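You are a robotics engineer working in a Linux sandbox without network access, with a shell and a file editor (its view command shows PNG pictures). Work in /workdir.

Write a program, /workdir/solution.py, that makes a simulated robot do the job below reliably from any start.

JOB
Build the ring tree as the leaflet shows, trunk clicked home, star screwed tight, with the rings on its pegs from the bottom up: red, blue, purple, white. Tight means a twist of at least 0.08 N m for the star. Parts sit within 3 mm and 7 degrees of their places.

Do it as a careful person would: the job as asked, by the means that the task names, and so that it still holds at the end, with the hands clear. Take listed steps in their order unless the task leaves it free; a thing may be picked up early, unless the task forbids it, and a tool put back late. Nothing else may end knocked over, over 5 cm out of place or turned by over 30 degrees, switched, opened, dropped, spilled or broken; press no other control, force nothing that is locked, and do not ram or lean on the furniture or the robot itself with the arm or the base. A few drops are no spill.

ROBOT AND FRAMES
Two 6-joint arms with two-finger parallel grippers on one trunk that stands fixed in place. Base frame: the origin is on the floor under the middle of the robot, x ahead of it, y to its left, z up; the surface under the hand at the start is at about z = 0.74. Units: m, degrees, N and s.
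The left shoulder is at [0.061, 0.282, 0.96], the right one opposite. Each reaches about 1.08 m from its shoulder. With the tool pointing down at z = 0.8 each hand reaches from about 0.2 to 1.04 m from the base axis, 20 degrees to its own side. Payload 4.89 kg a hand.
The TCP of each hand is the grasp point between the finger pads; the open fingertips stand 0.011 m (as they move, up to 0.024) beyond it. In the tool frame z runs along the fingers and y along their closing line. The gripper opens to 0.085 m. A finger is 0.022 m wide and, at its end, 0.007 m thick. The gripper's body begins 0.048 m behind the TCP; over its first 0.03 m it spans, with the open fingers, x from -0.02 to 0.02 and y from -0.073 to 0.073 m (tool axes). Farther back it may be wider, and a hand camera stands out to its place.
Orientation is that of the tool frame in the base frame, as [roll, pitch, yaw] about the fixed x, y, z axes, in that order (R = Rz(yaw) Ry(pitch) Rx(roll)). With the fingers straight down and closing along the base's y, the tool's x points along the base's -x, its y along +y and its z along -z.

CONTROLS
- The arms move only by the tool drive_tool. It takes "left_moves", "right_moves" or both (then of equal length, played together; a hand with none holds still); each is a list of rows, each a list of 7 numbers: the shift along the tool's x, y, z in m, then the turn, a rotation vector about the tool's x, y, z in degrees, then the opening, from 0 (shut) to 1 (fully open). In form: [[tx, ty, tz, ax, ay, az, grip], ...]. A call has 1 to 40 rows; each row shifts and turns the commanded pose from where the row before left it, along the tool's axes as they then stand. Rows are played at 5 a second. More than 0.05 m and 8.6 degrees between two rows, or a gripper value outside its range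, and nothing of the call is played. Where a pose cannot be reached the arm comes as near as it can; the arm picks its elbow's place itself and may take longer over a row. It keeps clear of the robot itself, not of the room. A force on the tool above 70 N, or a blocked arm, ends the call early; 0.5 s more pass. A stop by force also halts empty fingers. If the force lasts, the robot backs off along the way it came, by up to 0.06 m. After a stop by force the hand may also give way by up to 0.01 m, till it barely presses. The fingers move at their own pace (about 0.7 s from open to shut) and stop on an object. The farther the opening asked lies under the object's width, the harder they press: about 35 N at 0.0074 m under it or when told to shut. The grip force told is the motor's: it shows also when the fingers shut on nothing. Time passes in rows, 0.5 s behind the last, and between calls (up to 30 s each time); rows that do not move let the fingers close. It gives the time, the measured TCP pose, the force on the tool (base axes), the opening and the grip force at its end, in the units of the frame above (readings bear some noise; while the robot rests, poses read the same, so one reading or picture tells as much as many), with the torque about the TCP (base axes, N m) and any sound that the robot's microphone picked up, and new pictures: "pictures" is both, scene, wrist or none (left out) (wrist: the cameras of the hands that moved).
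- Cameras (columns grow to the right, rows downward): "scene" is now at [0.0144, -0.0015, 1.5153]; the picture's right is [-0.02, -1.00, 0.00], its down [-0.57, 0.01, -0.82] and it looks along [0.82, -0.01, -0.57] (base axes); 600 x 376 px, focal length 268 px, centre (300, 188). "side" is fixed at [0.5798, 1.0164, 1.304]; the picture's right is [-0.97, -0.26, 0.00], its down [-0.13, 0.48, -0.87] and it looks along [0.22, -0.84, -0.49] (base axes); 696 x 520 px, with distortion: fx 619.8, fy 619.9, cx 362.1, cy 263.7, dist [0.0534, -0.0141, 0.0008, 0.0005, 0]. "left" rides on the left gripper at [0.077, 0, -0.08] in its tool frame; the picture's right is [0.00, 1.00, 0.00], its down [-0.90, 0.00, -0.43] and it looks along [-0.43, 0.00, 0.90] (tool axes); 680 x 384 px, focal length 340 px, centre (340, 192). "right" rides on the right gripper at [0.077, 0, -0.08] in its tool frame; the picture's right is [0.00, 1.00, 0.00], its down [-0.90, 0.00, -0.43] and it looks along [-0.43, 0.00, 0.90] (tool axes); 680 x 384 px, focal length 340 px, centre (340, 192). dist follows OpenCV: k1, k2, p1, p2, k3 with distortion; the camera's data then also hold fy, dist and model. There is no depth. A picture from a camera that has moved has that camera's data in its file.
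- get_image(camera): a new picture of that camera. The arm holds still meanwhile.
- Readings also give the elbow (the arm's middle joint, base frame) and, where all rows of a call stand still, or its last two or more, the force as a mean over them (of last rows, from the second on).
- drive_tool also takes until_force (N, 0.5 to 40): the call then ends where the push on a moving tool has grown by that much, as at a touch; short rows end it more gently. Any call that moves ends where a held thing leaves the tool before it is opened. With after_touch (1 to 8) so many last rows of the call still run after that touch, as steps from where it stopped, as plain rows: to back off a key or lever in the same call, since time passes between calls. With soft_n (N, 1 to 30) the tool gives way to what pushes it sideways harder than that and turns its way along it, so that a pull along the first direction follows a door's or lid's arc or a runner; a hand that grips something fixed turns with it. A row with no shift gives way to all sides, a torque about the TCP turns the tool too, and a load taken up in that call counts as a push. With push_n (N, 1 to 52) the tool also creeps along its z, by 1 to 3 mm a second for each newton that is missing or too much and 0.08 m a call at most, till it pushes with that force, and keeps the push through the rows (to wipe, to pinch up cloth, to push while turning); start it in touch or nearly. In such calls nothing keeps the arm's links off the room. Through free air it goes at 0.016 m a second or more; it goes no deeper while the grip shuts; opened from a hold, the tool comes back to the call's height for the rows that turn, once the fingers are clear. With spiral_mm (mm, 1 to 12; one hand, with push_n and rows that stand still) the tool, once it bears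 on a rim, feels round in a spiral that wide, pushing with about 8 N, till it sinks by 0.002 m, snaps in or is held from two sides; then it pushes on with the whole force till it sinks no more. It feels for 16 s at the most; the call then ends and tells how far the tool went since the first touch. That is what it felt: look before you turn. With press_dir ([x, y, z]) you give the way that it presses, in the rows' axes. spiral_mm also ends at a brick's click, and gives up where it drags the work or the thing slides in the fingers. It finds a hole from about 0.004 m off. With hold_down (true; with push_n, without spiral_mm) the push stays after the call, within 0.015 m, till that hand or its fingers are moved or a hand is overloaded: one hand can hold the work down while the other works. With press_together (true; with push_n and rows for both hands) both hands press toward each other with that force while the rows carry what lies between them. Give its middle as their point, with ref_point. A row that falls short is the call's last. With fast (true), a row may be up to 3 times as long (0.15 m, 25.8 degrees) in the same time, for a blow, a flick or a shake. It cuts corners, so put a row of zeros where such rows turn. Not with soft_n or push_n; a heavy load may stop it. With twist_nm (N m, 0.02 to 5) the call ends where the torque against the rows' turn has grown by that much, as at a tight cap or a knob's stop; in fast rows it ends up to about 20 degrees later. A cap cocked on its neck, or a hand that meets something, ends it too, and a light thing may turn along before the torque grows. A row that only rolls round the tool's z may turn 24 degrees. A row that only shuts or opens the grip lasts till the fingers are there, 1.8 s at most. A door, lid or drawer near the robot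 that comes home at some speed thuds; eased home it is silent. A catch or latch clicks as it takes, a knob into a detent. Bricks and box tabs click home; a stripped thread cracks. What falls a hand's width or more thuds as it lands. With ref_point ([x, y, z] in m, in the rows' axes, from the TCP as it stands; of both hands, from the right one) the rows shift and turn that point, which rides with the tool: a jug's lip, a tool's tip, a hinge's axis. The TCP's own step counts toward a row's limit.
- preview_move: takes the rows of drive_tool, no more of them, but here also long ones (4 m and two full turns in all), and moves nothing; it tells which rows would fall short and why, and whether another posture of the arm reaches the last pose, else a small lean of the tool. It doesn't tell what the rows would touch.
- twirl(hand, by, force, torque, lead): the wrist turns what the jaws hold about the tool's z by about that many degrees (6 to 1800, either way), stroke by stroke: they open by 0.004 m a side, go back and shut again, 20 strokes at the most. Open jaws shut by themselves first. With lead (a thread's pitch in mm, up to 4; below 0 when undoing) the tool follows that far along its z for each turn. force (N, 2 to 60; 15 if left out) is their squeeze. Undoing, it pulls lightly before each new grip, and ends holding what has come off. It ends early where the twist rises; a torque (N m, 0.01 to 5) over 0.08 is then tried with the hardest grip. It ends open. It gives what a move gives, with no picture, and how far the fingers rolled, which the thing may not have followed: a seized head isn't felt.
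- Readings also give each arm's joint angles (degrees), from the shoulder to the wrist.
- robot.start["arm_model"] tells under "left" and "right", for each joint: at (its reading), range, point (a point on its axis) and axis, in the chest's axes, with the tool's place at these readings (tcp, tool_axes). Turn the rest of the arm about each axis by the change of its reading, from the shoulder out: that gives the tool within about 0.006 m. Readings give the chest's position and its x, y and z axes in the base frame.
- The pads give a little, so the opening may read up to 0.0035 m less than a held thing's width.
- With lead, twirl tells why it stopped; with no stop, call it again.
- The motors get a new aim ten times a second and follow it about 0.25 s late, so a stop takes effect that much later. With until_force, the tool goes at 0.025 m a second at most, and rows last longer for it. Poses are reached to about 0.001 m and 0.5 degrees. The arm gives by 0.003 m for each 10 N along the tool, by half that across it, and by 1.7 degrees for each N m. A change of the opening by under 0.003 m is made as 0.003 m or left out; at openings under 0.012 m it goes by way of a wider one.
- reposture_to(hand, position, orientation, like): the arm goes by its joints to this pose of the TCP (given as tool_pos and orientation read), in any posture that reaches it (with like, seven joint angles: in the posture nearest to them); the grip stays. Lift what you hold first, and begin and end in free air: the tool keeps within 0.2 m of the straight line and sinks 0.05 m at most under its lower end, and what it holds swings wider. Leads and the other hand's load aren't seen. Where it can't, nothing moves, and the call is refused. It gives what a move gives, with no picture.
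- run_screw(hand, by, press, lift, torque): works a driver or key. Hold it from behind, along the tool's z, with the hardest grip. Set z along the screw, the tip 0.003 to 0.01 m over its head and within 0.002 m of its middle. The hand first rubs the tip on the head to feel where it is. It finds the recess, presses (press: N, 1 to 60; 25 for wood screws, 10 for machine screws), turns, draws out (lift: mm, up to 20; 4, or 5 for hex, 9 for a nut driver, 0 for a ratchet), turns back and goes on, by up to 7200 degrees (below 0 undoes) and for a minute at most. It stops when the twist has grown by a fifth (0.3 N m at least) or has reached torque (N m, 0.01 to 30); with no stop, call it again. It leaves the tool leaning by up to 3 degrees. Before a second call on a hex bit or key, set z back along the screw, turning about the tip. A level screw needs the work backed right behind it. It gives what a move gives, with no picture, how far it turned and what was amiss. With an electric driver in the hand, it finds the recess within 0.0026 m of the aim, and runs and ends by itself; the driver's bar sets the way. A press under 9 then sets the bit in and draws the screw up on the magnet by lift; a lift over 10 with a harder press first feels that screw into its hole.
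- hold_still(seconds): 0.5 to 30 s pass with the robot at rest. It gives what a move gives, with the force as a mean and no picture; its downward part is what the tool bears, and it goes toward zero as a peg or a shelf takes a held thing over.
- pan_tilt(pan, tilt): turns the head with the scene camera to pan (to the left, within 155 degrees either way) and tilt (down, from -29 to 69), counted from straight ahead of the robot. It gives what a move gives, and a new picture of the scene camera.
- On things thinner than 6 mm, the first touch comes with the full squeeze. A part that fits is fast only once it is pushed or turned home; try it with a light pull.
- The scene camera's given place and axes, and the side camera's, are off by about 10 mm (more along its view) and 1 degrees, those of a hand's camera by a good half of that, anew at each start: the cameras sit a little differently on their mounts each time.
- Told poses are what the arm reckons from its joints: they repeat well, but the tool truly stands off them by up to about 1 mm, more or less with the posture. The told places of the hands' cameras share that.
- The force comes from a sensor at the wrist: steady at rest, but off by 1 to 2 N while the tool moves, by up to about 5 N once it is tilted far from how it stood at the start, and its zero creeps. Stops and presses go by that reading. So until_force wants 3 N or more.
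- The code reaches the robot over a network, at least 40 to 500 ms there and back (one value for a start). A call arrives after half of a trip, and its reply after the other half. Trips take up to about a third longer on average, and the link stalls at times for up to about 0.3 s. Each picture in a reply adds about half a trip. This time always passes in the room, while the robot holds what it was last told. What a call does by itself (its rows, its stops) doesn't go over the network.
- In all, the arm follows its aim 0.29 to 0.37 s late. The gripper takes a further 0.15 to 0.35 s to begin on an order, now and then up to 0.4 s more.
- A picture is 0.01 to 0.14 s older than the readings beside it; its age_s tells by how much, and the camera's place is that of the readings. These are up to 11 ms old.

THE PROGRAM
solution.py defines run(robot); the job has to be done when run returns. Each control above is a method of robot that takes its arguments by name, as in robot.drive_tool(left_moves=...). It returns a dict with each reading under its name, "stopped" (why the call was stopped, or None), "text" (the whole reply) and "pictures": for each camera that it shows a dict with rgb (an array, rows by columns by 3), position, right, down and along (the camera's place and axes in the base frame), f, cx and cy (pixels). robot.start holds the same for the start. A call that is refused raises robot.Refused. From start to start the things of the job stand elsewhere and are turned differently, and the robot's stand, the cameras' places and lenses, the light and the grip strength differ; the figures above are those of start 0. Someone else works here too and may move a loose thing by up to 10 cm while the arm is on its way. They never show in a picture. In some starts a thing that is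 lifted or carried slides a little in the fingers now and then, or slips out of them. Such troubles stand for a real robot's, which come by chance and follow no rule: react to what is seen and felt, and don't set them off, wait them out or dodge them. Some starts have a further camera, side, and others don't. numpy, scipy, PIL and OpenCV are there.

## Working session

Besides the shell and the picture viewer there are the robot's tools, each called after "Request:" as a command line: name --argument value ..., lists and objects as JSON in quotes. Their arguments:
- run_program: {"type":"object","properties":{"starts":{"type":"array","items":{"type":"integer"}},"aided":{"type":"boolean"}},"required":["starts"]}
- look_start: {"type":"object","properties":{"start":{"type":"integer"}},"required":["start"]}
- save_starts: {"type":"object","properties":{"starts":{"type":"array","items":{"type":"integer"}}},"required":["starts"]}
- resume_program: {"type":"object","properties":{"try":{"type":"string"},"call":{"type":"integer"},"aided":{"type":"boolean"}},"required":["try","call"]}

Start 0 reads:
time_s: 0.0
left_tool_pos: [0.5765, 0.2891, 1.0294]
left_orientation: [180.0, 0.0, -180.0]
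left_ft_force: [0.0, 0.0, 0.0]
left_ft_torque: [0.0, 0.0, 0.0]
left_width: 0.0852
left_grip_force: 0.1
left_joint angles: [-0.3, 5.4, 0.0, 101.2, 106.6, 90.0, -0.3]
left_elbow: [0.1, 0.413, 1.383]
right_tool_pos: [0.5695, -0.1804, 1.0661]
right_orientation: [-180.0, 0.0, -180.0]
right_ft_force: [0.0, 0.0, 0.0]
right_ft_torque: [0.0, 0.0, 0.0]
right_width: 0.0852
right_grip_force: 0.1
right_joint angles: [11.4, 8.3, 0.0, 92.3, 100.7, 90.0, 11.4]
right_elbow: [0.119, -0.4011, 1.381]
chest position: [0.0001, 0.0, 0.96]
chest axes: [[1.0, 0.0, 0.0], [0.0, 1.0, 0.0], [0.0, 0.0, 1.0]]
head pan, tilt: [-0.9, 34.9]
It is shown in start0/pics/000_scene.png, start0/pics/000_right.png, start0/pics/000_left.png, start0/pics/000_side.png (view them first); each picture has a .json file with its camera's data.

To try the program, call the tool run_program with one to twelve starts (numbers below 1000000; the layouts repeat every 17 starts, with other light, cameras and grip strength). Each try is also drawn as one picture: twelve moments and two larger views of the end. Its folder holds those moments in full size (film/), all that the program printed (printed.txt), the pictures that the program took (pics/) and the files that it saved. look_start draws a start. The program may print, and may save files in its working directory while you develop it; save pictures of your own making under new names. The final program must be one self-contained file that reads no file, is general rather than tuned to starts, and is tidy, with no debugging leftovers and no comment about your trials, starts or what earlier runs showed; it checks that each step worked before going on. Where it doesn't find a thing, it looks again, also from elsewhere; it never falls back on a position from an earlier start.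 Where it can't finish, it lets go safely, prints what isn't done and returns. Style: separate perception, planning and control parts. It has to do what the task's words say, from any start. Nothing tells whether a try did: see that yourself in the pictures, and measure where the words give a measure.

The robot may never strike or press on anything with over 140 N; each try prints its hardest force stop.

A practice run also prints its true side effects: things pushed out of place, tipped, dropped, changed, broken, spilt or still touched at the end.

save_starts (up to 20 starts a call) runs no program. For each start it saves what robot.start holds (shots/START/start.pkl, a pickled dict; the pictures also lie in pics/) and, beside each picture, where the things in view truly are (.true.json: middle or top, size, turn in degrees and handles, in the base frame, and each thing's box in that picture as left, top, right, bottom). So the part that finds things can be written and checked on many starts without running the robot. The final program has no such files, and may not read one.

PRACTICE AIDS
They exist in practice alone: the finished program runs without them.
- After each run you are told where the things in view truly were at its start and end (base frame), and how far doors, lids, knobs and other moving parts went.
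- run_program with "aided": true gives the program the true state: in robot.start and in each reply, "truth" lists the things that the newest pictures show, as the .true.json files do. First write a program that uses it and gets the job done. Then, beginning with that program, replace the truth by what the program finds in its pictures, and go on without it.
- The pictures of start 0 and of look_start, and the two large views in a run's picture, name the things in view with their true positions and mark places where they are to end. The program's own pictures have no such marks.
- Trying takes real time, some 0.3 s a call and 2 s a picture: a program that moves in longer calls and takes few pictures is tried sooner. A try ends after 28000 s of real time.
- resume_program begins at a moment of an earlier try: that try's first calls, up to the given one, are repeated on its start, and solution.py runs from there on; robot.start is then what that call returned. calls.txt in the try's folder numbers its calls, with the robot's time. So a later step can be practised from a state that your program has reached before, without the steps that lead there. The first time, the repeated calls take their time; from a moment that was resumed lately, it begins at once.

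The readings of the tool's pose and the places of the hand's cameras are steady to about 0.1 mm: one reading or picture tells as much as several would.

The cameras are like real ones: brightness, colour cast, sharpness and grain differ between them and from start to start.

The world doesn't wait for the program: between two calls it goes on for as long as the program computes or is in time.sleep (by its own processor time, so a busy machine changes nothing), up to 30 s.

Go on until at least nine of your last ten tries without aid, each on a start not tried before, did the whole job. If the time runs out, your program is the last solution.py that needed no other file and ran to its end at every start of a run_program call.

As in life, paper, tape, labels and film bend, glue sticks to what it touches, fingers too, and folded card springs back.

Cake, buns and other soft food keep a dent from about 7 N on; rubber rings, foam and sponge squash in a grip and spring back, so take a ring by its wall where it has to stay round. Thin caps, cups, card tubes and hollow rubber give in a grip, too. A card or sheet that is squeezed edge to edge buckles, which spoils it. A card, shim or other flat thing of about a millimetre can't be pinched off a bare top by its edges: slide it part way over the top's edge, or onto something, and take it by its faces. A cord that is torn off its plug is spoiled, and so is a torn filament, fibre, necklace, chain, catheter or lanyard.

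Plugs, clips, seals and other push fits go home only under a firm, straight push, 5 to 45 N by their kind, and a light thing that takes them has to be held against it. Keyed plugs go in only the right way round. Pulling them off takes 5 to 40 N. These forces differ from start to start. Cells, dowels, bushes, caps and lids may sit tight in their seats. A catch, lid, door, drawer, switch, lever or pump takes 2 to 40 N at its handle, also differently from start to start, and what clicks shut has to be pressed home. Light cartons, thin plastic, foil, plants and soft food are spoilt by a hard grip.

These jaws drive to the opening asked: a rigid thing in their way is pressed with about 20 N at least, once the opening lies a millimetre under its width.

```bash
cd /workdir && ls -laR . | head -50 && cat start0/pics/*.json | head -200; nproc; free -g; python3 -c "import cv2, numpy, scipy; print(cv2.__version__, numpy.__version__, scipy.__version__)"
```

```text
.:
total 16
drwxr-xr-x  4 agent agent 4096 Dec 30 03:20 .
drwxr-xr-x 22 root  root  4096 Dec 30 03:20 ..
drwxr-xr-x  2 agent agent 4096 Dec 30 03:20 pics
drwxr-xr-x  3 agent agent 4096 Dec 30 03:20 start0

./pics:
total 8
drwxr-xr-x 2 agent agent 4096 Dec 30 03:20 .
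drwxr-xr-x 4 agent agent 4096 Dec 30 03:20 ..

./start0:
total 12
drwxr-xr-x 3 agent agent 4096 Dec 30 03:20 .
drwxr-xr-x 4 agent agent 4096 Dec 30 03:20 ..
drwxr-xr-x 2 agent agent 4096 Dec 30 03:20 pics

./start0/pics:
total 1536
drwxr-xr-x 2 agent agent   4096 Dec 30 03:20 .
drwxr-xr-x 3 agent agent   4096 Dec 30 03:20 ..
-rw-r--r-- 1 agent agent    195 Jan  1  1970 000_left.json
-rw-r--r-- 1 agent agent 340625 Jan  1  1970 000_left.png
-rw-r--r-- 1 agent agent    197 Jan  1  1970 000_right.json
-rw-r--r-- 1 agent agent 382861 Jan  1  1970 000_right.png
-rw-r--r-- 1 agent agent    199 Jan  1  1970 000_scene.json
-rw-r--r-- 1 agent agent 280928 Jan  1  1970 000_scene.png
-rw-r--r-- 1 agent agent    276 Jan  1  1970 000_side.json
-rw-r--r-- 1 agent agent 534232 Jan  1  1970 000_side.png
{"position": [0.4995, 0.2897, 1.109], "right": [-0.0007, 1.0, -0.001], "down": [0.9024, 0.0012, 0.4309], "along": [0.4309, -0.0006, -0.9024], "f": 339.6, "cx": 340.0, "cy": 192.0, "age_s": 0.031}{"position": [0.4937, -0.1805, 1.1463], "right": [-0.0009, 1.0, -0.001], "down": [0.9025, 0.0012, 0.4307], "along": [0.4307, -0.0004, -0.9025], "f": 339.6, "cx": 340.0, "cy": 192.0, "age_s": 0.031}{"position": [0.0144, -0.0015, 1.5153], "right": [-0.0157, -0.9999, 0.0], "down": [-0.5728, 0.009, -0.8197], "along": [0.8196, -0.0128, -0.5729], "f": 268.2, "cx": 300.0, "cy": 188.0, "age_s": 0.027}{"position": [0.5798, 1.0164, 1.304], "right": [-0.9664, -0.2571, 0.0], "down": [-0.1264, 0.4752, -0.8707], "along": [0.2239, -0.8414, -0.4918], "f": 619.8, "cx": 362.1, "cy": 263.7, "fy": 619.9, "dist": [0.0534, -0.0141, 0.0008, 0.0005, 0], "model": "radial", "age_s": 0.105}2
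               total        used        free      shared  buff/cache   available
Mem:               3           0           3           0           0           3
Swap:              0           0           0
4.12.0 2.3.5 1.16.1
```

View /workdir/start0/pics/000_scene.png

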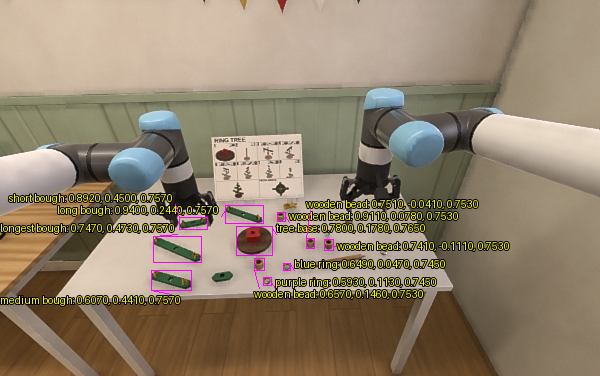

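View /workdir/start0/pics/000_right.png

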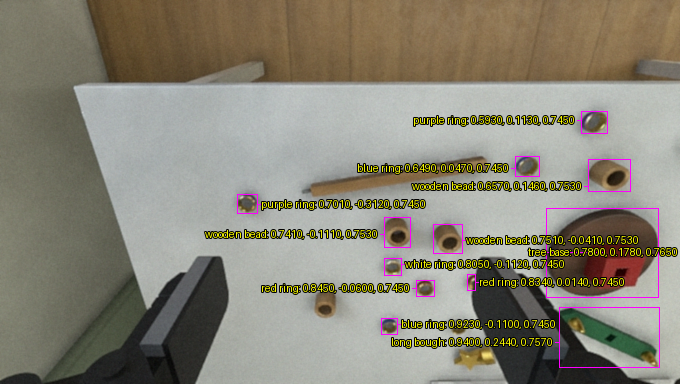

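View /workdir/start0/pics/000_left.png

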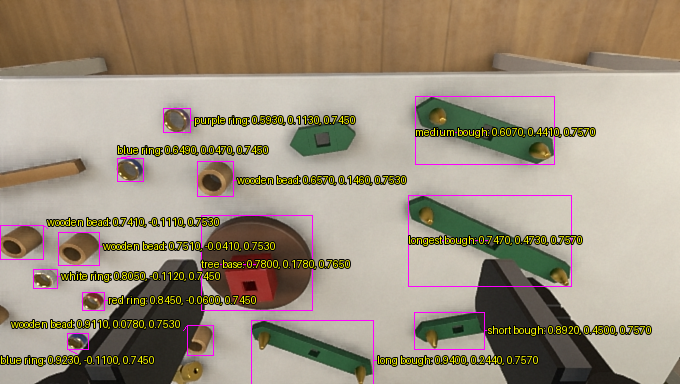

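View /workdir/start0/pics/000_side.png

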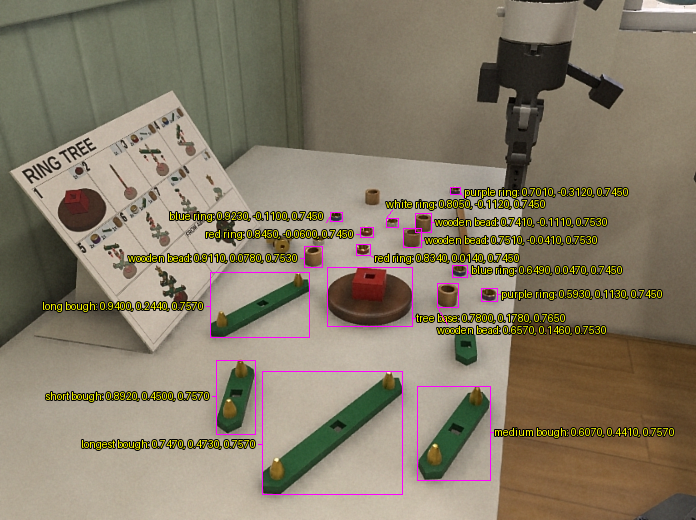

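Request:
save_starts --starts '[0,1,2,3,4,5,6,7,8,9,10,11,12,13,14,15,16]'

```text
shots/0: start.pkl, pics/000_scene.true.json, pics/000_right.true.json, pics/000_left.true.json, pics/000_side.true.json
shots/1: start.pkl, pics/000_scene.true.json, pics/000_right.true.json, pics/000_left.true.json, pics/000_side.true.json
shots/2: start.pkl, pics/000_scene.true.json, pics/000_right.true.json, pics/000_left.true.json, pics/000_side.true.json
shots/3: start.pkl, pics/000_scene.true.json, pics/000_right.true.json, pics/000_left.true.json, pics/000_side.true.json
shots/4: start.pkl, pics/000_scene.true.json, pics/000_right.true.json, pics/000_left.true.json, pics/000_side.true.json
shots/5: start.pkl, pics/000_scene.true.json, pics/000_right.true.json, pics/000_left.true.json, pics/000_side.true.json
shots/6: start.pkl, pics/000_scene.true.json, pics/000_right.true.json, pics/000_left.true.json, pics/000_side.true.json
shots/7: start.pkl, pics/000_scene.true.json, pics/000_right.true.json, pics/000_left.true.json, pics/000_side.true.json
shots/8: start.pkl, pics/000_scene.true.json, pics/000_right.true.json, pics/000_left.true.json, pics/000_side.true.json
shots/9: start.pkl, pics/000_scene.true.json, pics/000_right.true.json, pics/000_left.true.json, pics/000_side.true.json
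shots/10: start.pkl, pics/000_scene.true.json, pics/000_right.true.json, pics/000_left.true.json, pics/000_side.true.json
shots/11: start.pkl, pics/000_scene.true.json, pics/000_right.true.json, pics/000_left.true.json, pics/000_side.true.json
shots/12: start.pkl, pics/000_scene.true.json, pics/000_right.true.json, pics/000_left.true.json, pics/000_side.true.json
shots/13: start.pkl, pics/000_scene.true.json, pics/000_right.true.json, pics/000_left.true.json, pics/000_side.true.json
shots/14: start.pkl, pics/000_scene.true.json, pics/000_right.true.json, pics/000_left.true.json, pics/000_side.true.json
shots/15: start.pkl, pics/000_scene.true.json, pics/000_right.true.json, pics/000_left.true.json, pics/000_side.true.json
shots/16: start.pkl, pics/000_scene.true.json, pics/000_right.true.json, pics/000_left.true.json, pics/000_side.true.json
```

```bash
cd /workdir && ls shots/0 shots/0/pics && for c in scene left right side; do echo $c; cat shots/0/pics/000_$c.true.json; echo; done; python3 -c "
import pickle
d=pickle.load(open('shots/0/start.pkl','rb'))
for k,v in d.items():
    if k=='pictures':
        for c,p in v.items(): print(c,{kk:(vv if kk!='rgb' else vv.shape) for kk,vv in p.items()})
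    else: print(k,':',v)
"
```

```text
shots/0:
pics
start.pkl

shots/0/pics:
000_left.json
000_left.png
000_left.true.json
000_right.json
000_right.png
000_right.true.json
000_scene.json
000_scene.png
000_scene.true.json
000_side.json
000_side.png
000_side.true.json
scene
{"time_s": 0.0, "things": [{"name": "tree base", "centre": [0.78, 0.178, 0.765], "size": [0.14, 0.14, 0.05], "yaw": -85.0, "tilt": 0, "foot_top_z": [0.74, 0.79], "box": [236, 226, 272, 255]}, {"name": "wooden bead", "centre": [0.911, 0.078, 0.753], "size": [0.03, 0.03, 0.026], "yaw": -81.0, "tilt": 0, "foot_top_z": [0.74, 0.766], "box": [277, 212, 285, 221]}, {"name": "longest bough", "centre": [0.747, 0.473, 0.757], "size": [0.24, 0.03, 0.034], "yaw": 63.0, "tilt": 0, "foot_top_z": [0.74, 0.774], "box": [153, 236, 201, 262]}, {"name": "red ring", "centre": [0.845, -0.06, 0.745], "size": [0.023, 0.023, 0.01], "yaw": 49.0, "tilt": 0, "foot_top_z": [0.74, 0.75]}, {"name": "red ring", "centre": [0.834, 0.014, 0.745], "size": [0.023, 0.023, 0.01], "yaw": -19.0, "tilt": 0, "foot_top_z": [0.74, 0.75]}, {"name": "wooden bead", "centre": [0.741, -0.111, 0.753], "size": [0.03, 0.03, 0.026], "yaw": -74.0, "tilt": 0, "foot_top_z": [0.74, 0.766], "box": [324, 239, 333, 250]}, {"name": "long bough", "centre": [0.94, 0.244, 0.757], "size": [0.2, 0.03, 0.034], "yaw": 62.0, "tilt": 0, "foot_top_z": [0.74, 0.774], "box": [225, 205, 263, 223]}, {"name": "blue ring", "centre": [0.649, 0.047, 0.745], "size": [0.023, 0.023, 0.01], "yaw": 132.0, "tilt": 0, "foot_top_z": [0.74, 0.75], "box": [283, 263, 290, 270]}, {"name": "blue ring", "centre": [0.923, -0.11, 0.745], "size": [0.023, 0.023, 0.01], "yaw": -24.0, "tilt": 0, "foot_top_z": [0.74, 0.75]}, {"name": "wooden bead", "centre": [0.657, 0.146, 0.753], "size": [0.03, 0.03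, 0.026], "yaw": 13.0, "tilt": 0, "foot_top_z": [0.74, 0.766], "box": [254, 258, 264, 270]}, {"name": "medium bough", "centre": [0.607, 0.441, 0.757], "size": [0.16, 0.03, 0.034], "yaw": -108.0, "tilt": 0, "foot_top_z": [0.74, 0.774], "box": [151, 270, 191, 290]}, {"name": "purple ring", "centre": [0.593, 0.113, 0.745], "size": [0.023, 0.023, 0.01], "yaw": 79.0, "tilt": 0, "foot_top_z": [0.74, 0.75], "box": [263, 277, 271, 285]}, {"name": "purple ring", "centre": [0.701, -0.312, 0.745], "size": [0.023, 0.023, 0.01], "yaw": -128.0, "tilt": 0, "foot_top_z": [0.74, 0.75]}, {"name": "wooden bead", "centre": [0.751, -0.041, 0.753], "size": [0.03, 0.03, 0.026], "yaw": 137.0, "tilt": 0, "foot_top_z": [0.74, 0.766], "box": [306, 238, 314, 248]}, {"name": "short bough", "centre": [0.892, 0.45, 0.757], "size": [0.12, 0.03, 0.034], "yaw": 104.0, "tilt": 0, "foot_top_z": [0.74, 0.774], "box": [179, 217, 207, 229]}, {"name": "white ring", "centre": [0.805, -0.112, 0.745], "size": [0.023, 0.023, 0.01], "yaw": -6.0, "tilt": 0, "foot_top_z": [0.74, 0.75]}]}
left
{"time_s": 0.0, "things": [{"name": "tree base", "centre": [0.78, 0.178, 0.765], "size": [0.14, 0.14, 0.05], "yaw": -85.0, "tilt": 0, "foot_top_z": [0.74, 0.79], "box": [201, 215, 312, 310]}, {"name": "wooden bead", "centre": [0.911, 0.078, 0.753], "size": [0.03, 0.03, 0.026], "yaw": -81.0, "tilt": 0, "foot_top_z": [0.74, 0.766], "box": [187, 325, 213, 355]}, {"name": "longest bough", "centre": [0.747, 0.473, 0.757], "size": [0.24, 0.03, 0.034], "yaw": 63.0, "tilt": 0, "foot_top_z": [0.74, 0.774], "box": [408, 195, 571, 286]}, {"name": "red ring", "centre": [0.845, -0.06, 0.745], "size": [0.023, 0.023, 0.01], "yaw": 49.0, "tilt": 0, "foot_top_z": [0.74, 0.75], "box": [82, 292, 104, 310]}, {"name": "red ring", "centre": [0.834, 0.014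, 0.745], "size": [0.023, 0.023, 0.01], "yaw": -19.0, "tilt": 0, "foot_top_z": [0.74, 0.75]}, {"name": "wooden bead", "centre": [0.741, -0.111, 0.753], "size": [0.03, 0.03, 0.026], "yaw": -74.0, "tilt": 0, "foot_top_z": [0.74, 0.766], "box": [0, 225, 43, 259]}, {"name": "long bough", "centre": [0.94, 0.244, 0.757], "size": [0.2, 0.03, 0.034], "yaw": 62.0, "tilt": 0, "foot_top_z": [0.74, 0.774], "box": [251, 320, 373, 384]}, {"name": "blue ring", "centre": [0.649, 0.047, 0.745], "size": [0.023, 0.023, 0.01], "yaw": 132.0, "tilt": 0, "foot_top_z": [0.74, 0.75], "box": [117, 158, 143, 181]}, {"name": "blue ring", "centre": [0.923, -0.11, 0.745], "size": [0.023, 0.023, 0.01], "yaw": -24.0, "tilt": 0, "foot_top_z": [0.74, 0.75], "box": [67, 333, 88, 349]}, {"name": "wooden bead", "centre": [0.657, 0.146, 0.753], "size": [0.03, 0.03, 0.026], "yaw": 13.0, "tilt": 0, "foot_top_z": [0.74, 0.766], "box": [197, 161, 233, 196]}, {"name": "medium bough", "centre": [0.607, 0.441, 0.757], "size": [0.16, 0.03, 0.034], "yaw": -108.0, "tilt": 0, "foot_top_z": [0.74, 0.774], "box": [415, 96, 554, 164]}, {"name": "purple ring", "centre": [0.593, 0.113, 0.745], "size": [0.023, 0.023, 0.01], "yaw": 79.0, "tilt": 0, "foot_top_z": [0.74, 0.75], "box": [163, 108, 190, 132]}, {"name": "purple ring", "centre": [0.701, -0.312, 0.745], "size": [0.023, 0.023, 0.01], "yaw": -128.0, "tilt": 0, "foot_top_z": [0.74, 0.75]}, {"name": "wooden bead", "centre": [0.751, -0.041, 0.753], "size": [0.03, 0.03, 0.026], "yaw": 137.0, "tilt": 0, "foot_top_z": [0.74, 0.766], "box": [58, 232, 99, 265]}, {"name": "short bough", "centre": [0.892, 0.45, 0.757], "size": [0.12, 0.03, 0.034], "yaw": 104.0, "tilt": 0, "foot_top_z": [0.74, 0.774], "box": [414, 312, 484, 349]}, {"name": "white ring", "centre": [0.805, -0.112,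 0.745], "size": [0.023, 0.023, 0.01], "yaw": -6.0, "tilt": 0, "foot_top_z": [0.74, 0.75], "box": [33, 269, 57, 288]}]}
right
{"time_s": 0.0, "things": [{"name": "tree base", "centre": [0.78, 0.178, 0.765], "size": [0.14, 0.14, 0.05], "yaw": -85.0, "tilt": 0, "foot_top_z": [0.74, 0.79], "box": [546, 208, 658, 297]}, {"name": "wooden bead", "centre": [0.911, 0.078, 0.753], "size": [0.03, 0.03, 0.026], "yaw": -81.0, "tilt": 0, "foot_top_z": [0.74, 0.766]}, {"name": "longest bough", "centre": [0.747, 0.473, 0.757], "size": [0.24, 0.03, 0.034], "yaw": 63.0, "tilt": 0, "foot_top_z": [0.74, 0.774]}, {"name": "red ring", "centre": [0.845, -0.06, 0.745], "size": [0.023, 0.023, 0.01], "yaw": 49.0, "tilt": 0, "foot_top_z": [0.74, 0.75], "box": [416, 280, 434, 296]}, {"name": "red ring", "centre": [0.834, 0.014, 0.745], "size": [0.023, 0.023, 0.01], "yaw": -19.0, "tilt": 0, "foot_top_z": [0.74, 0.75], "box": [467, 274, 475, 290]}, {"name": "wooden bead", "centre": [0.741, -0.111, 0.753], "size": [0.03, 0.03, 0.026], "yaw": -74.0, "tilt": 0, "foot_top_z": [0.74, 0.766], "box": [384, 217, 410, 247]}, {"name": "long bough", "centre": [0.94, 0.244, 0.757], "size": [0.2, 0.03, 0.034], "yaw": 62.0, "tilt": 0, "foot_top_z": [0.74, 0.774], "box": [559, 307, 659, 367]}, {"name": "blue ring", "centre": [0.649, 0.047, 0.745], "size": [0.023, 0.023, 0.01], "yaw": 132.0, "tilt": 0, "foot_top_z": [0.74, 0.75], "box": [515, 156, 539, 176]}, {"name": "blue ring", "centre": [0.923, -0.11, 0.745], "size": [0.023, 0.023, 0.01], "yaw": -24.0, "tilt": 0, "foot_top_z": [0.74, 0.75], "box": [381, 318, 397, 334]}, {"name": "wooden bead", "centre": [0.657, 0.146, 0.753], "size": [0.03, 0.03, 0.026], "yaw": 13.0, "tilt": 0, "foot_top_z": [0.74, 0.766], "box": [588, 159, 630, 191]}, {"name": "medium bough",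 "centre": [0.607, 0.441, 0.757], "size": [0.16, 0.03, 0.034], "yaw": -108.0, "tilt": 0, "foot_top_z": [0.74, 0.774]}, {"name": "purple ring", "centre": [0.593, 0.113, 0.745], "size": [0.023, 0.023, 0.01], "yaw": 79.0, "tilt": 0, "foot_top_z": [0.74, 0.75], "box": [581, 111, 607, 133]}, {"name": "purple ring", "centre": [0.701, -0.312, 0.745], "size": [0.023, 0.023, 0.01], "yaw": -128.0, "tilt": 0, "foot_top_z": [0.74, 0.75], "box": [237, 194, 257, 213]}, {"name": "wooden bead", "centre": [0.751, -0.041, 0.753], "size": [0.03, 0.03, 0.026], "yaw": 137.0, "tilt": 0, "foot_top_z": [0.74, 0.766], "box": [433, 224, 462, 253]}, {"name": "short bough", "centre": [0.892, 0.45, 0.757], "size": [0.12, 0.03, 0.034], "yaw": 104.0, "tilt": 0, "foot_top_z": [0.74, 0.774]}, {"name": "white ring", "centre": [0.805, -0.112, 0.745], "size": [0.023, 0.023, 0.01], "yaw": -6.0, "tilt": 0, "foot_top_z": [0.74, 0.75], "box": [384, 258, 401, 275]}]}
side
{"time_s": 0.0, "things": [{"name": "tree base", "centre": [0.78, 0.178, 0.765], "size": [0.14, 0.14, 0.05], "yaw": -85.0, "tilt": 0, "foot_top_z": [0.74, 0.79], "box": [327, 267, 412, 326]}, {"name": "wooden bead", "centre": [0.911, 0.078, 0.753], "size": [0.03, 0.03, 0.026], "yaw": -81.0, "tilt": 0, "foot_top_z": [0.74, 0.766], "box": [304, 246, 322, 267]}, {"name": "longest bough", "centre": [0.747, 0.473, 0.757], "size": [0.24, 0.03, 0.034], "yaw": 63.0, "tilt": 0, "foot_top_z": [0.74, 0.774], "box": [262, 371, 402, 494]}, {"name": "red ring", "centre": [0.845, -0.06, 0.745], "size": [0.023, 0.023, 0.01], "yaw": 49.0, "tilt": 0, "foot_top_z": [0.74, 0.75], "box": [360, 227, 373, 237]}, {"name": "red ring", "centre": [0.834, 0.014, 0.745], "size": [0.023, 0.023, 0.01], "yaw": -19.0, "tilt": 0, "foot_top_z": [0.74, 0.75], "box": [356, 244, 370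, 255]}, {"name": "wooden bead", "centre": [0.741, -0.111, 0.753], "size": [0.03, 0.03, 0.026], "yaw": -74.0, "tilt": 0, "foot_top_z": [0.74, 0.766], "box": [415, 213, 431, 232]}, {"name": "long bough", "centre": [0.94, 0.244, 0.757], "size": [0.2, 0.03, 0.034], "yaw": 62.0, "tilt": 0, "foot_top_z": [0.74, 0.774], "box": [210, 272, 309, 337]}, {"name": "blue ring", "centre": [0.649, 0.047, 0.745], "size": [0.023, 0.023, 0.01], "yaw": 132.0, "tilt": 0, "foot_top_z": [0.74, 0.75], "box": [452, 265, 467, 277]}, {"name": "blue ring", "centre": [0.923, -0.11, 0.745], "size": [0.023, 0.023, 0.01], "yaw": -24.0, "tilt": 0, "foot_top_z": [0.74, 0.75], "box": [330, 212, 342, 221]}, {"name": "wooden bead", "centre": [0.657, 0.146, 0.753], "size": [0.03, 0.03, 0.026], "yaw": 13.0, "tilt": 0, "foot_top_z": [0.74, 0.766], "box": [437, 283, 458, 307]}, {"name": "medium bough", "centre": [0.607, 0.441, 0.757], "size": [0.16, 0.03, 0.034], "yaw": -108.0, "tilt": 0, "foot_top_z": [0.74, 0.774], "box": [417, 386, 490, 480]}, {"name": "purple ring", "centre": [0.593, 0.113, 0.745], "size": [0.023, 0.023, 0.01], "yaw": 79.0, "tilt": 0, "foot_top_z": [0.74, 0.75], "box": [481, 288, 497, 301]}, {"name": "purple ring", "centre": [0.701, -0.312, 0.745], "size": [0.023, 0.023, 0.01], "yaw": -128.0, "tilt": 0, "foot_top_z": [0.74, 0.75], "box": [450, 187, 460, 194]}, {"name": "wooden bead", "centre": [0.751, -0.041, 0.753], "size": [0.03, 0.03, 0.026], "yaw": 137.0, "tilt": 0, "foot_top_z": [0.74, 0.766], "box": [403, 228, 421, 247]}, {"name": "short bough", "centre": [0.892, 0.45, 0.757], "size": [0.12, 0.03, 0.034], "yaw": 104.0, "tilt": 0, "foot_top_z": [0.74, 0.774], "box": [216, 360, 255, 434]}, {"name": "white ring", "centre": [0.805, -0.112, 0.745], "size": [0.023, 0.023, 0.01], "yaw": -6.0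, "tilt": 0, "foot_top_z": [0.74, 0.75], "box": [386, 218, 398, 227]}]}
stopped : None
text : time_s: 0.0
left_tool_pos: [0.5765, 0.2891, 1.0294]
left_orientation: [180.0, 0.0, -180.0]
left_ft_force: [0.0, 0.0, 0.0]
left_ft_torque: [0.0, 0.0, 0.0]
left_width: 0.0852
left_grip_force: 0.1
left_joint angles: [-0.3, 5.4, 0.0, 101.2, 106.6, 90.0, -0.3]
left_elbow: [0.1, 0.413, 1.383]
right_tool_pos: [0.5695, -0.1804, 1.0661]
right_orientation: [-180.0, 0.0, -180.0]
right_ft_force: [0.0, 0.0, 0.0]
right_ft_torque: [0.0, 0.0, 0.0]
right_width: 0.0852
right_grip_force: 0.1
right_joint angles: [11.4, 8.3, 0.0, 92.3, 100.7, 90.0, 11.4]
right_elbow: [0.119, -0.4011, 1.381]
chest position: [0.0001, 0.0, 0.96]
chest axes: [[1.0, 0.0, 0.0], [0.0, 1.0, 0.0], [0.0, 0.0, 1.0]]
head pan, tilt: [-0.9, 34.9]
time_s : 0.0
left_tool_pos : [0.5765, 0.2891, 1.0294]
left_orientation : [180.0, 0.0, -180.0]
left_ft_force : [0.0, 0.0, 0.0]
left_ft_torque : [0.0, 0.0, 0.0]
left_width : 0.0852
left_grip_force : 0.1
left_joint angles : [-0.3, 5.4, 0.0, 101.2, 106.6, 90.0, -0.3]
left_elbow : [0.1, 0.413, 1.383]
right_tool_pos : [0.5695, -0.1804, 1.0661]
right_orientation : [-180.0, 0.0, -180.0]
right_ft_force : [0.0, 0.0, 0.0]
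right_ft_torque : [0.0, 0.0, 0.0]
right_width : 0.0852
right_grip_force : 0.1
right_joint angles : [11.4, 8.3, 0.0, 92.3, 100.7, 90.0, 11.4]
right_elbow : [0.119, -0.4011, 1.381]
chest position : [0.0001, 0.0, 0.96]
chest axes : [[1.0, 0.0, 0.0], [0.0, 1.0, 0.0], [0.0, 0.0, 1.0]]
head pan, tilt : [-0.9, 34.9]
scene {'position': array([ 1.4400e-02, -1.5000e-03,  1.5153e+00]), 'right': array([-0.0157, -0.9999,  0.    ]), 'down': array([-0.5728,  0.009 , -0.8197]), 'along': array([ 0.8196, -0.0128, -0.5729]), 'f': 268.2, 'cx': 300.0, 'cy': 188.0, 'age_s': 0.027, 'rgb': (376, 600, 3)}
right {'position': array([ 0.4937, -0.1805,  1.1463]), 'right': array([-9.e-04,  1.e+00, -1.e-03]), 'down': array([0.9025, 0.0012, 0.4307]), 'along': array([ 4.307e-01, -4.000e-04, -9.025e-01]), 'f': 339.6, 'cx': 340.0, 'cy': 192.0, 'age_s': 0.031, 'rgb': (384, 680, 3)}
left {'position': array([0.4995, 0.2897, 1.109 ]), 'right': array([-7.e-04,  1.e+00, -1.e-03]), 'down': array([0.9024, 0.0012, 0.4309]), 'along': array([ 4.309e-01, -6.000e-04, -9.024e-01]), 'f': 339.6, 'cx': 340.0, 'cy': 192.0, 'age_s': 0.031, 'rgb': (384, 680, 3)}
side {'position': array([0.5798, 1.0164, 1.304 ]), 'right': array([-0.9664, -0.2571,  0.    ]), 'down': array([-0.1264,  0.4752, -0.8707]), 'along': array([ 0.2239, -0.8414, -0.4918]), 'f': 619.8, 'cx': 362.1, 'cy': 263.7, 'fy': 619.9, 'dist': array([ 0.0534, -0.0141,  0.0008,  0.0005,  0.    ]), 'model': 'radial', 'age_s': 0.105, 'rgb': (520, 696, 3)}
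arm_model : {'left': {'at': [-0.35, 5.38, 0.0, 101.16, 106.56, 89.98, -0.33], 'range': [[-170.0, 170.0], [-95.0, 112.0], [0.0, 0.0], [2.0, 164.0], [-66.0, 273.0], [-170.0, 170.0], [-175.0, 175.0]], 'point': [[0.06, 0.42, 0.0], [0.0608, 0.282, 0.0], [0.0608, 0.282, 0.0], [0.0999, 0.4132, 0.4231], [0.4757, 0.4155, 0.3115], [0.4764, 0.2885, 0.3115], [0.5765, 0.2891, 0.2116]], 'axis': [[0.0, 0.0, -1.0], [-0.0061, 1.0, 0.0], [0.0, 0.0, 0.0], [-0.0061, 1.0, 0.0], [0.0061, -1.0, 0.0], [1.0, 0.0061, 0.0004], [-0.0004, 0.0003, 1.0]], 'slides': [False, False, False, False, False, False, False], 'tcp': [0.5765, 0.289, 0.0695], 'tool_axes': [[-1.0, -0.0002, -0.0004], [-0.0002, 1.0, -0.0003], [0.0004, -0.0003, -1.0]]}, 'right': {'at': [11.41, 8.33, 0.0, 92.33, 100.68, 90.0, 11.37], 'range': [[-170.0, 170.0], [-95.0, 112.0], [0.0, 0.0], [2.0, 164.0], [-66.0, 273.0], [-170.0, 170.0], [-175.0, 175.0]], 'point': [[0.06, -0.42, 0.0], [0.0327, -0.2847, 0.0], [0.0327, -0.2847, 0.0], [0.119, -0.401, 0.4205], [0.4966, -0.3247, 0.348], [0.4715, -0.2002, 0.348], [0.5695, -0.1804, 0.248]], 'axis': [[0.0, 0.0, 1.0], [-0.1979, 0.9802, 0.0], [0.0, 0.0, 0.0], [-0.1979, 0.9802, 0.0], [0.1979, -0.9802, 0.0], [-0.9802, -0.1979, -0.0002], [0.0002, 0.0, -1.0]], 'slides': [False, False, False, False, False, False, False], 'tcp': [0.5695, -0.1804, 0.106], 'tool_axes': [[-1.0, -0.0008, -0.0002], [-0.0008, 1.0, 0.0], [0.0002, 0.0, -1.0]]}}
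```

```bash
cd /workdir && mkdir -p v && cat > montage.py <<'E'
import sys, cv2, numpy as np
def montage(paths, cols, out, scale=1.0):
    ims=[cv2.imread(p) if isinstance(p,str) else p for p in paths]
    ims=[cv2.resize(i,None,fx=scale,fy=scale,interpolation=cv2.INTER_CUBIC if scale>1 else cv2.INTER_AREA) for i in ims]
    h=max(i.shape[0] for i in ims); w=max(i.shape[1] for i in ims)
    rows=(len(ims)+cols-1)//cols
    M=np.zeros((rows*h,cols*w,3),np.uint8)
    for k,i in enumerate(ims):
        r,c=divmod(k,cols); M[r*h:r*h+i.shape[0],c*w:c*w+i.shape[1]]=i
    cv2.imwrite(out,M)
if __name__=='__main__':
    montage(sys.argv[4:],int(sys.argv[2]),sys.argv[1],float(sys.argv[3]))
E
python3 montage.py v/a.png 3 1 shots/{0,1,2,3,4,5,6,7,8}/pics/000_scene.png; python3 montage.py v/b.png 3 1 shots/{9,10,11,12,13,14,15,16}/pics/000_scene.png
python3 - <<'E'
import json,pickle
for s in range(17):
    d=pickle.load(open(f'shots/{s}/start.pkl','rb'))
    th={}
    for c in ['scene','left','right','side']:
        for t in json.load(open(f'shots/{s}/pics/000_{c}.true.json'))['things']:
            th[(t['name'],tuple(t['centre']))]=t
    print(s,d['left_tool_pos'],d['right_tool_pos'],len(th), {c:round(p['f'],1) for c,p in d['pictures'].items()})
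    print('   ',sorted(set((t['name'],tuple(t['size']),tuple(t['foot_top_z'])) for t in th.values())))
E
```

```text
0 [0.5765, 0.2891, 1.0294] [0.5695, -0.1804, 1.0661] 16 {'scene': 268.2, 'right': 339.6, 'left': 339.6, 'side': 619.8}
    [('blue ring', (0.023, 0.023, 0.01), (0.74, 0.75)), ('long bough', (0.2, 0.03, 0.034), (0.74, 0.774)), ('longest bough', (0.24, 0.03, 0.034), (0.74, 0.774)), ('medium bough', (0.16, 0.03, 0.034), (0.74, 0.774)), ('purple ring', (0.023, 0.023, 0.01), (0.74, 0.75)), ('red ring', (0.023, 0.023, 0.01), (0.74, 0.75)), ('short bough', (0.12, 0.03, 0.034), (0.74, 0.774)), ('tree base', (0.14, 0.14, 0.05), (0.74, 0.79)), ('white ring', (0.023, 0.023, 0.01), (0.74, 0.75)), ('wooden bead', (0.03, 0.03, 0.026), (0.74, 0.766))]
1 [0.6309, 0.3192, 0.9949] [0.5721, -0.1562, 0.9942] 16 {'scene': 277.6, 'right': 339.6, 'left': 339.6, 'side': 704.9}
    [('blue ring', (0.023, 0.023, 0.01), (0.74, 0.75)), ('long bough', (0.2, 0.03, 0.034), (0.74, 0.774)), ('longest bough', (0.24, 0.03, 0.034), (0.74, 0.774)), ('medium bough', (0.16, 0.03, 0.034), (0.74, 0.774)), ('purple ring', (0.023, 0.023, 0.01), (0.74, 0.75)), ('red ring', (0.023, 0.023, 0.01), (0.74, 0.75)), ('short bough', (0.12, 0.03, 0.034), (0.74, 0.774)), ('tree base', (0.14, 0.14, 0.05), (0.74, 0.79)), ('white ring', (0.023, 0.023, 0.01), (0.74, 0.75)), ('wooden bead', (0.03, 0.03, 0.026), (0.74, 0.766))]
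2 [0.6318, 0.2735, 1.0763] [0.6574, -0.2759, 1.048] 16 {'scene': 257.5, 'right': 339.6, 'left': 339.6, 'side': 605.4}
    [('blue ring', (0.023, 0.023, 0.01), (0.74, 0.75)), ('long bough', (0.2, 0.03, 0.034), (0.74, 0.774)), ('longest bough', (0.24, 0.03, 0.034), (0.74, 0.774)), ('medium bough', (0.16, 0.03, 0.034), (0.74, 0.774)), ('purple ring', (0.023, 0.023, 0.01), (0.74, 0.75)), ('red ring', (0.023, 0.023, 0.01), (0.74, 0.75)), ('short bough', (0.12, 0.03, 0.034), (0.74, 0.774)), ('tree base', (0.14, 0.14, 0.05), (0.74, 0.79)), ('white ring', (0.023, 0.023, 0.01), (0.74, 0.75)), ('wooden bead', (0.03, 0.03, 0.026), (0.74, 0.766))]
3 [0.5121, 0.3394, 1.0719] [0.6304, -0.1401, 0.9912] 16 {'scene': 243.6, 'right': 339.6, 'left': 339.6, 'side': 617.0}
    [('blue ring', (0.023, 0.023, 0.01), (0.74, 0.75)), ('long bough', (0.2, 0.03, 0.034), (0.74, 0.774)), ('longest bough', (0.24, 0.03, 0.034), (0.74, 0.774)), ('medium bough', (0.16, 0.03, 0.034), (0.74, 0.774)), ('purple ring', (0.023, 0.023, 0.01), (0.74, 0.75)), ('red ring', (0.023, 0.023, 0.01), (0.74, 0.75)), ('short bough', (0.12, 0.03, 0.034), (0.74, 0.774)), ('tree base', (0.14, 0.14, 0.05), (0.74, 0.79)), ('white ring', (0.023, 0.023, 0.01), (0.74, 0.75)), ('wooden bead', (0.03, 0.03, 0.026), (0.74, 0.766))]
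4 [0.5713, 0.2966, 1.0463] [0.6798, -0.2519, 0.9933] 16 {'scene': 230.9, 'right': 339.6, 'left': 339.6, 'side': 620.1}
    [('blue ring', (0.023, 0.023, 0.01), (0.74, 0.75)), ('long bough', (0.2, 0.03, 0.034), (0.74, 0.774)), ('longest bough', (0.24, 0.03, 0.034), (0.74, 0.774)), ('medium bough', (0.16, 0.03, 0.034), (0.74, 0.774)), ('purple ring', (0.023, 0.023, 0.01), (0.74, 0.75)), ('red ring', (0.023, 0.023, 0.01), (0.74, 0.75)), ('short bough', (0.12, 0.03, 0.034), (0.74, 0.774)), ('tree base', (0.14, 0.14, 0.05), (0.74, 0.79)), ('white ring', (0.023, 0.023, 0.01), (0.74, 0.75)), ('wooden bead', (0.03, 0.03, 0.026), (0.74, 0.766))]
5 [0.5953, 0.3071, 1.0946] [0.5505, -0.1056, 1.0576] 16 {'scene': 268.8, 'right': 339.6, 'left': 339.6, 'side': 619.3}
    [('blue ring', (0.023, 0.023, 0.01), (0.74, 0.75)), ('long bough', (0.2, 0.03, 0.034), (0.74, 0.774)), ('longest bough', (0.24, 0.03, 0.034), (0.74, 0.774)), ('medium bough', (0.16, 0.03, 0.034), (0.74, 0.774)), ('purple ring', (0.023, 0.023, 0.01), (0.74, 0.75)), ('red ring', (0.023, 0.023, 0.01), (0.74, 0.75)), ('short bough', (0.12, 0.03, 0.034), (0.74, 0.774)), ('tree base', (0.14, 0.14, 0.05), (0.74, 0.79)), ('white ring', (0.023, 0.023, 0.01), (0.74, 0.75)), ('wooden bead', (0.03, 0.03, 0.026), (0.74, 0.766))]
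6 [0.6335, 0.2939, 1.0463] [0.5338, -0.1715, 1.0557] 16 {'scene': 250.6, 'right': 339.6, 'left': 339.6, 'side': 608.3}
    [('blue ring', (0.023, 0.023, 0.01), (0.74, 0.75)), ('long bough', (0.2, 0.03, 0.034), (0.74, 0.774)), ('longest bough', (0.24, 0.03, 0.034), (0.74, 0.774)), ('medium bough', (0.16, 0.03, 0.034), (0.74, 0.774)), ('purple ring', (0.023, 0.023, 0.01), (0.74, 0.75)), ('red ring', (0.023, 0.023, 0.01), (0.74, 0.75)), ('short bough', (0.12, 0.03, 0.034), (0.74, 0.774)), ('tree base', (0.14, 0.14, 0.05), (0.74, 0.79)), ('white ring', (0.023, 0.023, 0.01), (0.74, 0.75)), ('wooden bead', (0.03, 0.03, 0.026), (0.74, 0.766))]
7 [0.4947, 0.2647, 1.0522] [0.6718, -0.1389, 0.9976] 16 {'scene': 236.0, 'right': 339.6, 'left': 339.6, 'side': 574.8}
    [('blue ring', (0.023, 0.023, 0.01), (0.74, 0.75)), ('long bough', (0.2, 0.03, 0.034), (0.74, 0.774)), ('longest bough', (0.24, 0.03, 0.034), (0.74, 0.774)), ('medium bough', (0.16, 0.03, 0.034), (0.74, 0.774)), ('purple ring', (0.023, 0.023, 0.01), (0.74, 0.75)), ('red ring', (0.023, 0.023, 0.01), (0.74, 0.75)), ('short bough', (0.12, 0.03, 0.034), (0.74, 0.774)), ('tree base', (0.14, 0.14, 0.05), (0.74, 0.79)), ('white ring', (0.023, 0.023, 0.01), (0.74, 0.75)), ('wooden bead', (0.03, 0.03, 0.026), (0.74, 0.766))]
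8 [0.5911, 0.26, 1.0577] [0.602, -0.2089, 1.031] 16 {'scene': 306.5, 'right': 339.6, 'left': 339.6, 'side': 637.6}
    [('blue ring', (0.023, 0.023, 0.01), (0.74, 0.75)), ('long bough', (0.2, 0.03, 0.034), (0.74, 0.774)), ('longest bough', (0.24, 0.03, 0.034), (0.74, 0.774)), ('medium bough', (0.16, 0.03, 0.034), (0.74, 0.774)), ('purple ring', (0.023, 0.023, 0.01), (0.74, 0.75)), ('red ring', (0.023, 0.023, 0.01), (0.74, 0.75)), ('short bough', (0.12, 0.03, 0.034), (0.74, 0.774)), ('tree base', (0.14, 0.14, 0.05), (0.74, 0.79)), ('white ring', (0.023, 0.023, 0.01), (0.74, 0.75)), ('wooden bead', (0.03, 0.03, 0.026), (0.74, 0.766))]
9 [0.6052, 0.3232, 1.0345] [0.6334, -0.2155, 1.0811] 16 {'scene': 238.4, 'right': 339.6, 'left': 339.6, 'side': 690.9}
    [('blue ring', (0.023, 0.023, 0.01), (0.74, 0.75)), ('long bough', (0.2, 0.03, 0.034), (0.74, 0.774)), ('longest bough', (0.24, 0.03, 0.034), (0.74, 0.774)), ('medium bough', (0.16, 0.03, 0.034), (0.74, 0.774)), ('purple ring', (0.023, 0.023, 0.01), (0.74, 0.75)), ('red ring', (0.023, 0.023, 0.01), (0.74, 0.75)), ('short bough', (0.12, 0.03, 0.034), (0.74, 0.774)), ('tree base', (0.14, 0.14, 0.05), (0.74, 0.79)), ('white ring', (0.023, 0.023, 0.01), (0.74, 0.75)), ('wooden bead', (0.03, 0.03, 0.026), (0.74, 0.766))]
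10 [0.5639, 0.2496, 0.9864] [0.7076, -0.2478, 1.0117] 16 {'scene': 284.8, 'right': 339.6, 'left': 339.6, 'side': 704.9}
    [('blue ring', (0.023, 0.023, 0.01), (0.74, 0.75)), ('long bough', (0.2, 0.03, 0.034), (0.74, 0.774)), ('longest bough', (0.24, 0.03, 0.034), (0.74, 0.774)), ('medium bough', (0.16, 0.03, 0.034), (0.74, 0.774)), ('purple ring', (0.023, 0.023, 0.01), (0.74, 0.75)), ('red ring', (0.023, 0.023, 0.01), (0.74, 0.75)), ('short bough', (0.12, 0.03, 0.034), (0.74, 0.774)), ('tree base', (0.14, 0.14, 0.05), (0.74, 0.79)), ('white ring', (0.023, 0.023, 0.01), (0.74, 0.75)), ('wooden bead', (0.03, 0.03, 0.026), (0.74, 0.766))]
11 [0.5494, 0.1104, 1.0682] [0.6969, -0.3717, 1.0395] 16 {'scene': 252.7, 'right': 339.6, 'left': 339.6, 'side': 688.1}
    [('blue ring', (0.023, 0.023, 0.01), (0.74, 0.75)), ('long bough', (0.2, 0.03, 0.034), (0.74, 0.774)), ('longest bough', (0.24, 0.03, 0.034), (0.74, 0.774)), ('medium bough', (0.16, 0.03, 0.034), (0.74, 0.774)), ('purple ring', (0.023, 0.023, 0.01), (0.74, 0.75)), ('red ring', (0.023, 0.023, 0.01), (0.74, 0.75)), ('short bough', (0.12, 0.03, 0.034), (0.74, 0.774)), ('tree base', (0.14, 0.14, 0.05), (0.74, 0.79)), ('white ring', (0.023, 0.023, 0.01), (0.74, 0.75)), ('wooden bead', (0.03, 0.03, 0.026), (0.74, 0.766))]
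12 [0.5974, 0.2728, 1.0357] [0.6744, -0.3138, 0.9969] 16 {'scene': 293.4, 'right': 339.6, 'left': 339.6, 'side': 704.9}
    [('blue ring', (0.023, 0.023, 0.01), (0.74, 0.75)), ('long bough', (0.2, 0.03, 0.034), (0.74, 0.774)), ('longest bough', (0.24, 0.03, 0.034), (0.74, 0.774)), ('medium bough', (0.16, 0.03, 0.034), (0.74, 0.774)), ('purple ring', (0.023, 0.023, 0.01), (0.74, 0.75)), ('red ring', (0.023, 0.023, 0.01), (0.74, 0.75)), ('short bough', (0.12, 0.03, 0.034), (0.74, 0.774)), ('tree base', (0.14, 0.14, 0.05), (0.74, 0.79)), ('white ring', (0.023, 0.023, 0.01), (0.74, 0.75)), ('wooden bead', (0.03, 0.03, 0.026), (0.74, 0.766))]
13 [0.5789, 0.2863, 1.0561] [0.5519, -0.0996, 1.0091] 16 {'scene': 246.8, 'right': 339.6, 'left': 339.6, 'side': 608.7}
    [('blue ring', (0.023, 0.023, 0.01), (0.74, 0.75)), ('long bough', (0.2, 0.03, 0.034), (0.74, 0.774)), ('longest bough', (0.24, 0.03, 0.034), (0.74, 0.774)), ('medium bough', (0.16, 0.03, 0.034), (0.74, 0.774)), ('purple ring', (0.023, 0.023, 0.01), (0.74, 0.75)), ('red ring', (0.023, 0.023, 0.01), (0.74, 0.75)), ('short bough', (0.12, 0.03, 0.034), (0.74, 0.774)), ('tree base', (0.14, 0.14, 0.05), (0.74, 0.79)), ('white ring', (0.023, 0.023, 0.01), (0.74, 0.75)), ('wooden bead', (0.03, 0.03, 0.026), (0.74, 0.766))]
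14 [0.652, 0.1916, 1.0417] [0.5912, -0.347, 1.0578] 16 {'scene': 261.0, 'right': 339.6, 'left': 339.6, 'side': 665.0}
    [('blue ring', (0.023, 0.023, 0.01), (0.74, 0.75)), ('long bough', (0.2, 0.03, 0.034), (0.74, 0.774)), ('longest bough', (0.24, 0.03, 0.034), (0.74, 0.774)), ('medium bough', (0.16, 0.03, 0.034), (0.74, 0.774)), ('purple ring', (0.023, 0.023, 0.01), (0.74, 0.75)), ('red ring', (0.023, 0.023, 0.01), (0.74, 0.75)), ('short bough', (0.12, 0.03, 0.034), (0.74, 0.774)), ('tree base', (0.14, 0.14, 0.05), (0.74, 0.79)), ('white ring', (0.023, 0.023, 0.01), (0.74, 0.75)), ('wooden bead', (0.03, 0.03, 0.026), (0.74, 0.766))]
15 [0.5709, 0.2772, 1.0047] [0.5981, -0.1968, 1.0948] 16 {'scene': 270.2, 'right': 339.6, 'left': 339.6, 'side': 556.4}
    [('blue ring', (0.023, 0.023, 0.01), (0.74, 0.75)), ('long bough', (0.2, 0.03, 0.034), (0.74, 0.774)), ('longest bough', (0.24, 0.03, 0.034), (0.74, 0.774)), ('medium bough', (0.16, 0.03, 0.034), (0.74, 0.774)), ('purple ring', (0.023, 0.023, 0.01), (0.74, 0.75)), ('red ring', (0.023, 0.023, 0.01), (0.74, 0.75)), ('short bough', (0.12, 0.03, 0.034), (0.74, 0.774)), ('tree base', (0.14, 0.14, 0.05), (0.74, 0.79)), ('white ring', (0.023, 0.023, 0.01), (0.74, 0.75)), ('wooden bead', (0.03, 0.03, 0.026), (0.74, 0.766))]
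16 [0.5632, 0.3697, 1.018] [0.692, -0.1703, 0.9931] 16 {'scene': 296.6, 'right': 339.6, 'left': 339.6, 'side': 704.9}
    [('blue ring', (0.023, 0.023, 0.01), (0.74, 0.75)), ('long bough', (0.2, 0.03, 0.034), (0.74, 0.774)), ('longest bough', (0.24, 0.03, 0.034), (0.74, 0.774)), ('medium bough', (0.16, 0.03, 0.034), (0.74, 0.774)), ('purple ring', (0.023, 0.023, 0.01), (0.74, 0.75)), ('red ring', (0.023, 0.023, 0.01), (0.74, 0.75)), ('short bough', (0.12, 0.03, 0.034), (0.74, 0.774)), ('tree base', (0.14, 0.14, 0.05), (0.74, 0.79)), ('white ring', (0.023, 0.023, 0.01), (0.74, 0.75)), ('wooden bead', (0.03, 0.03, 0.026), (0.74, 0.766))]
```

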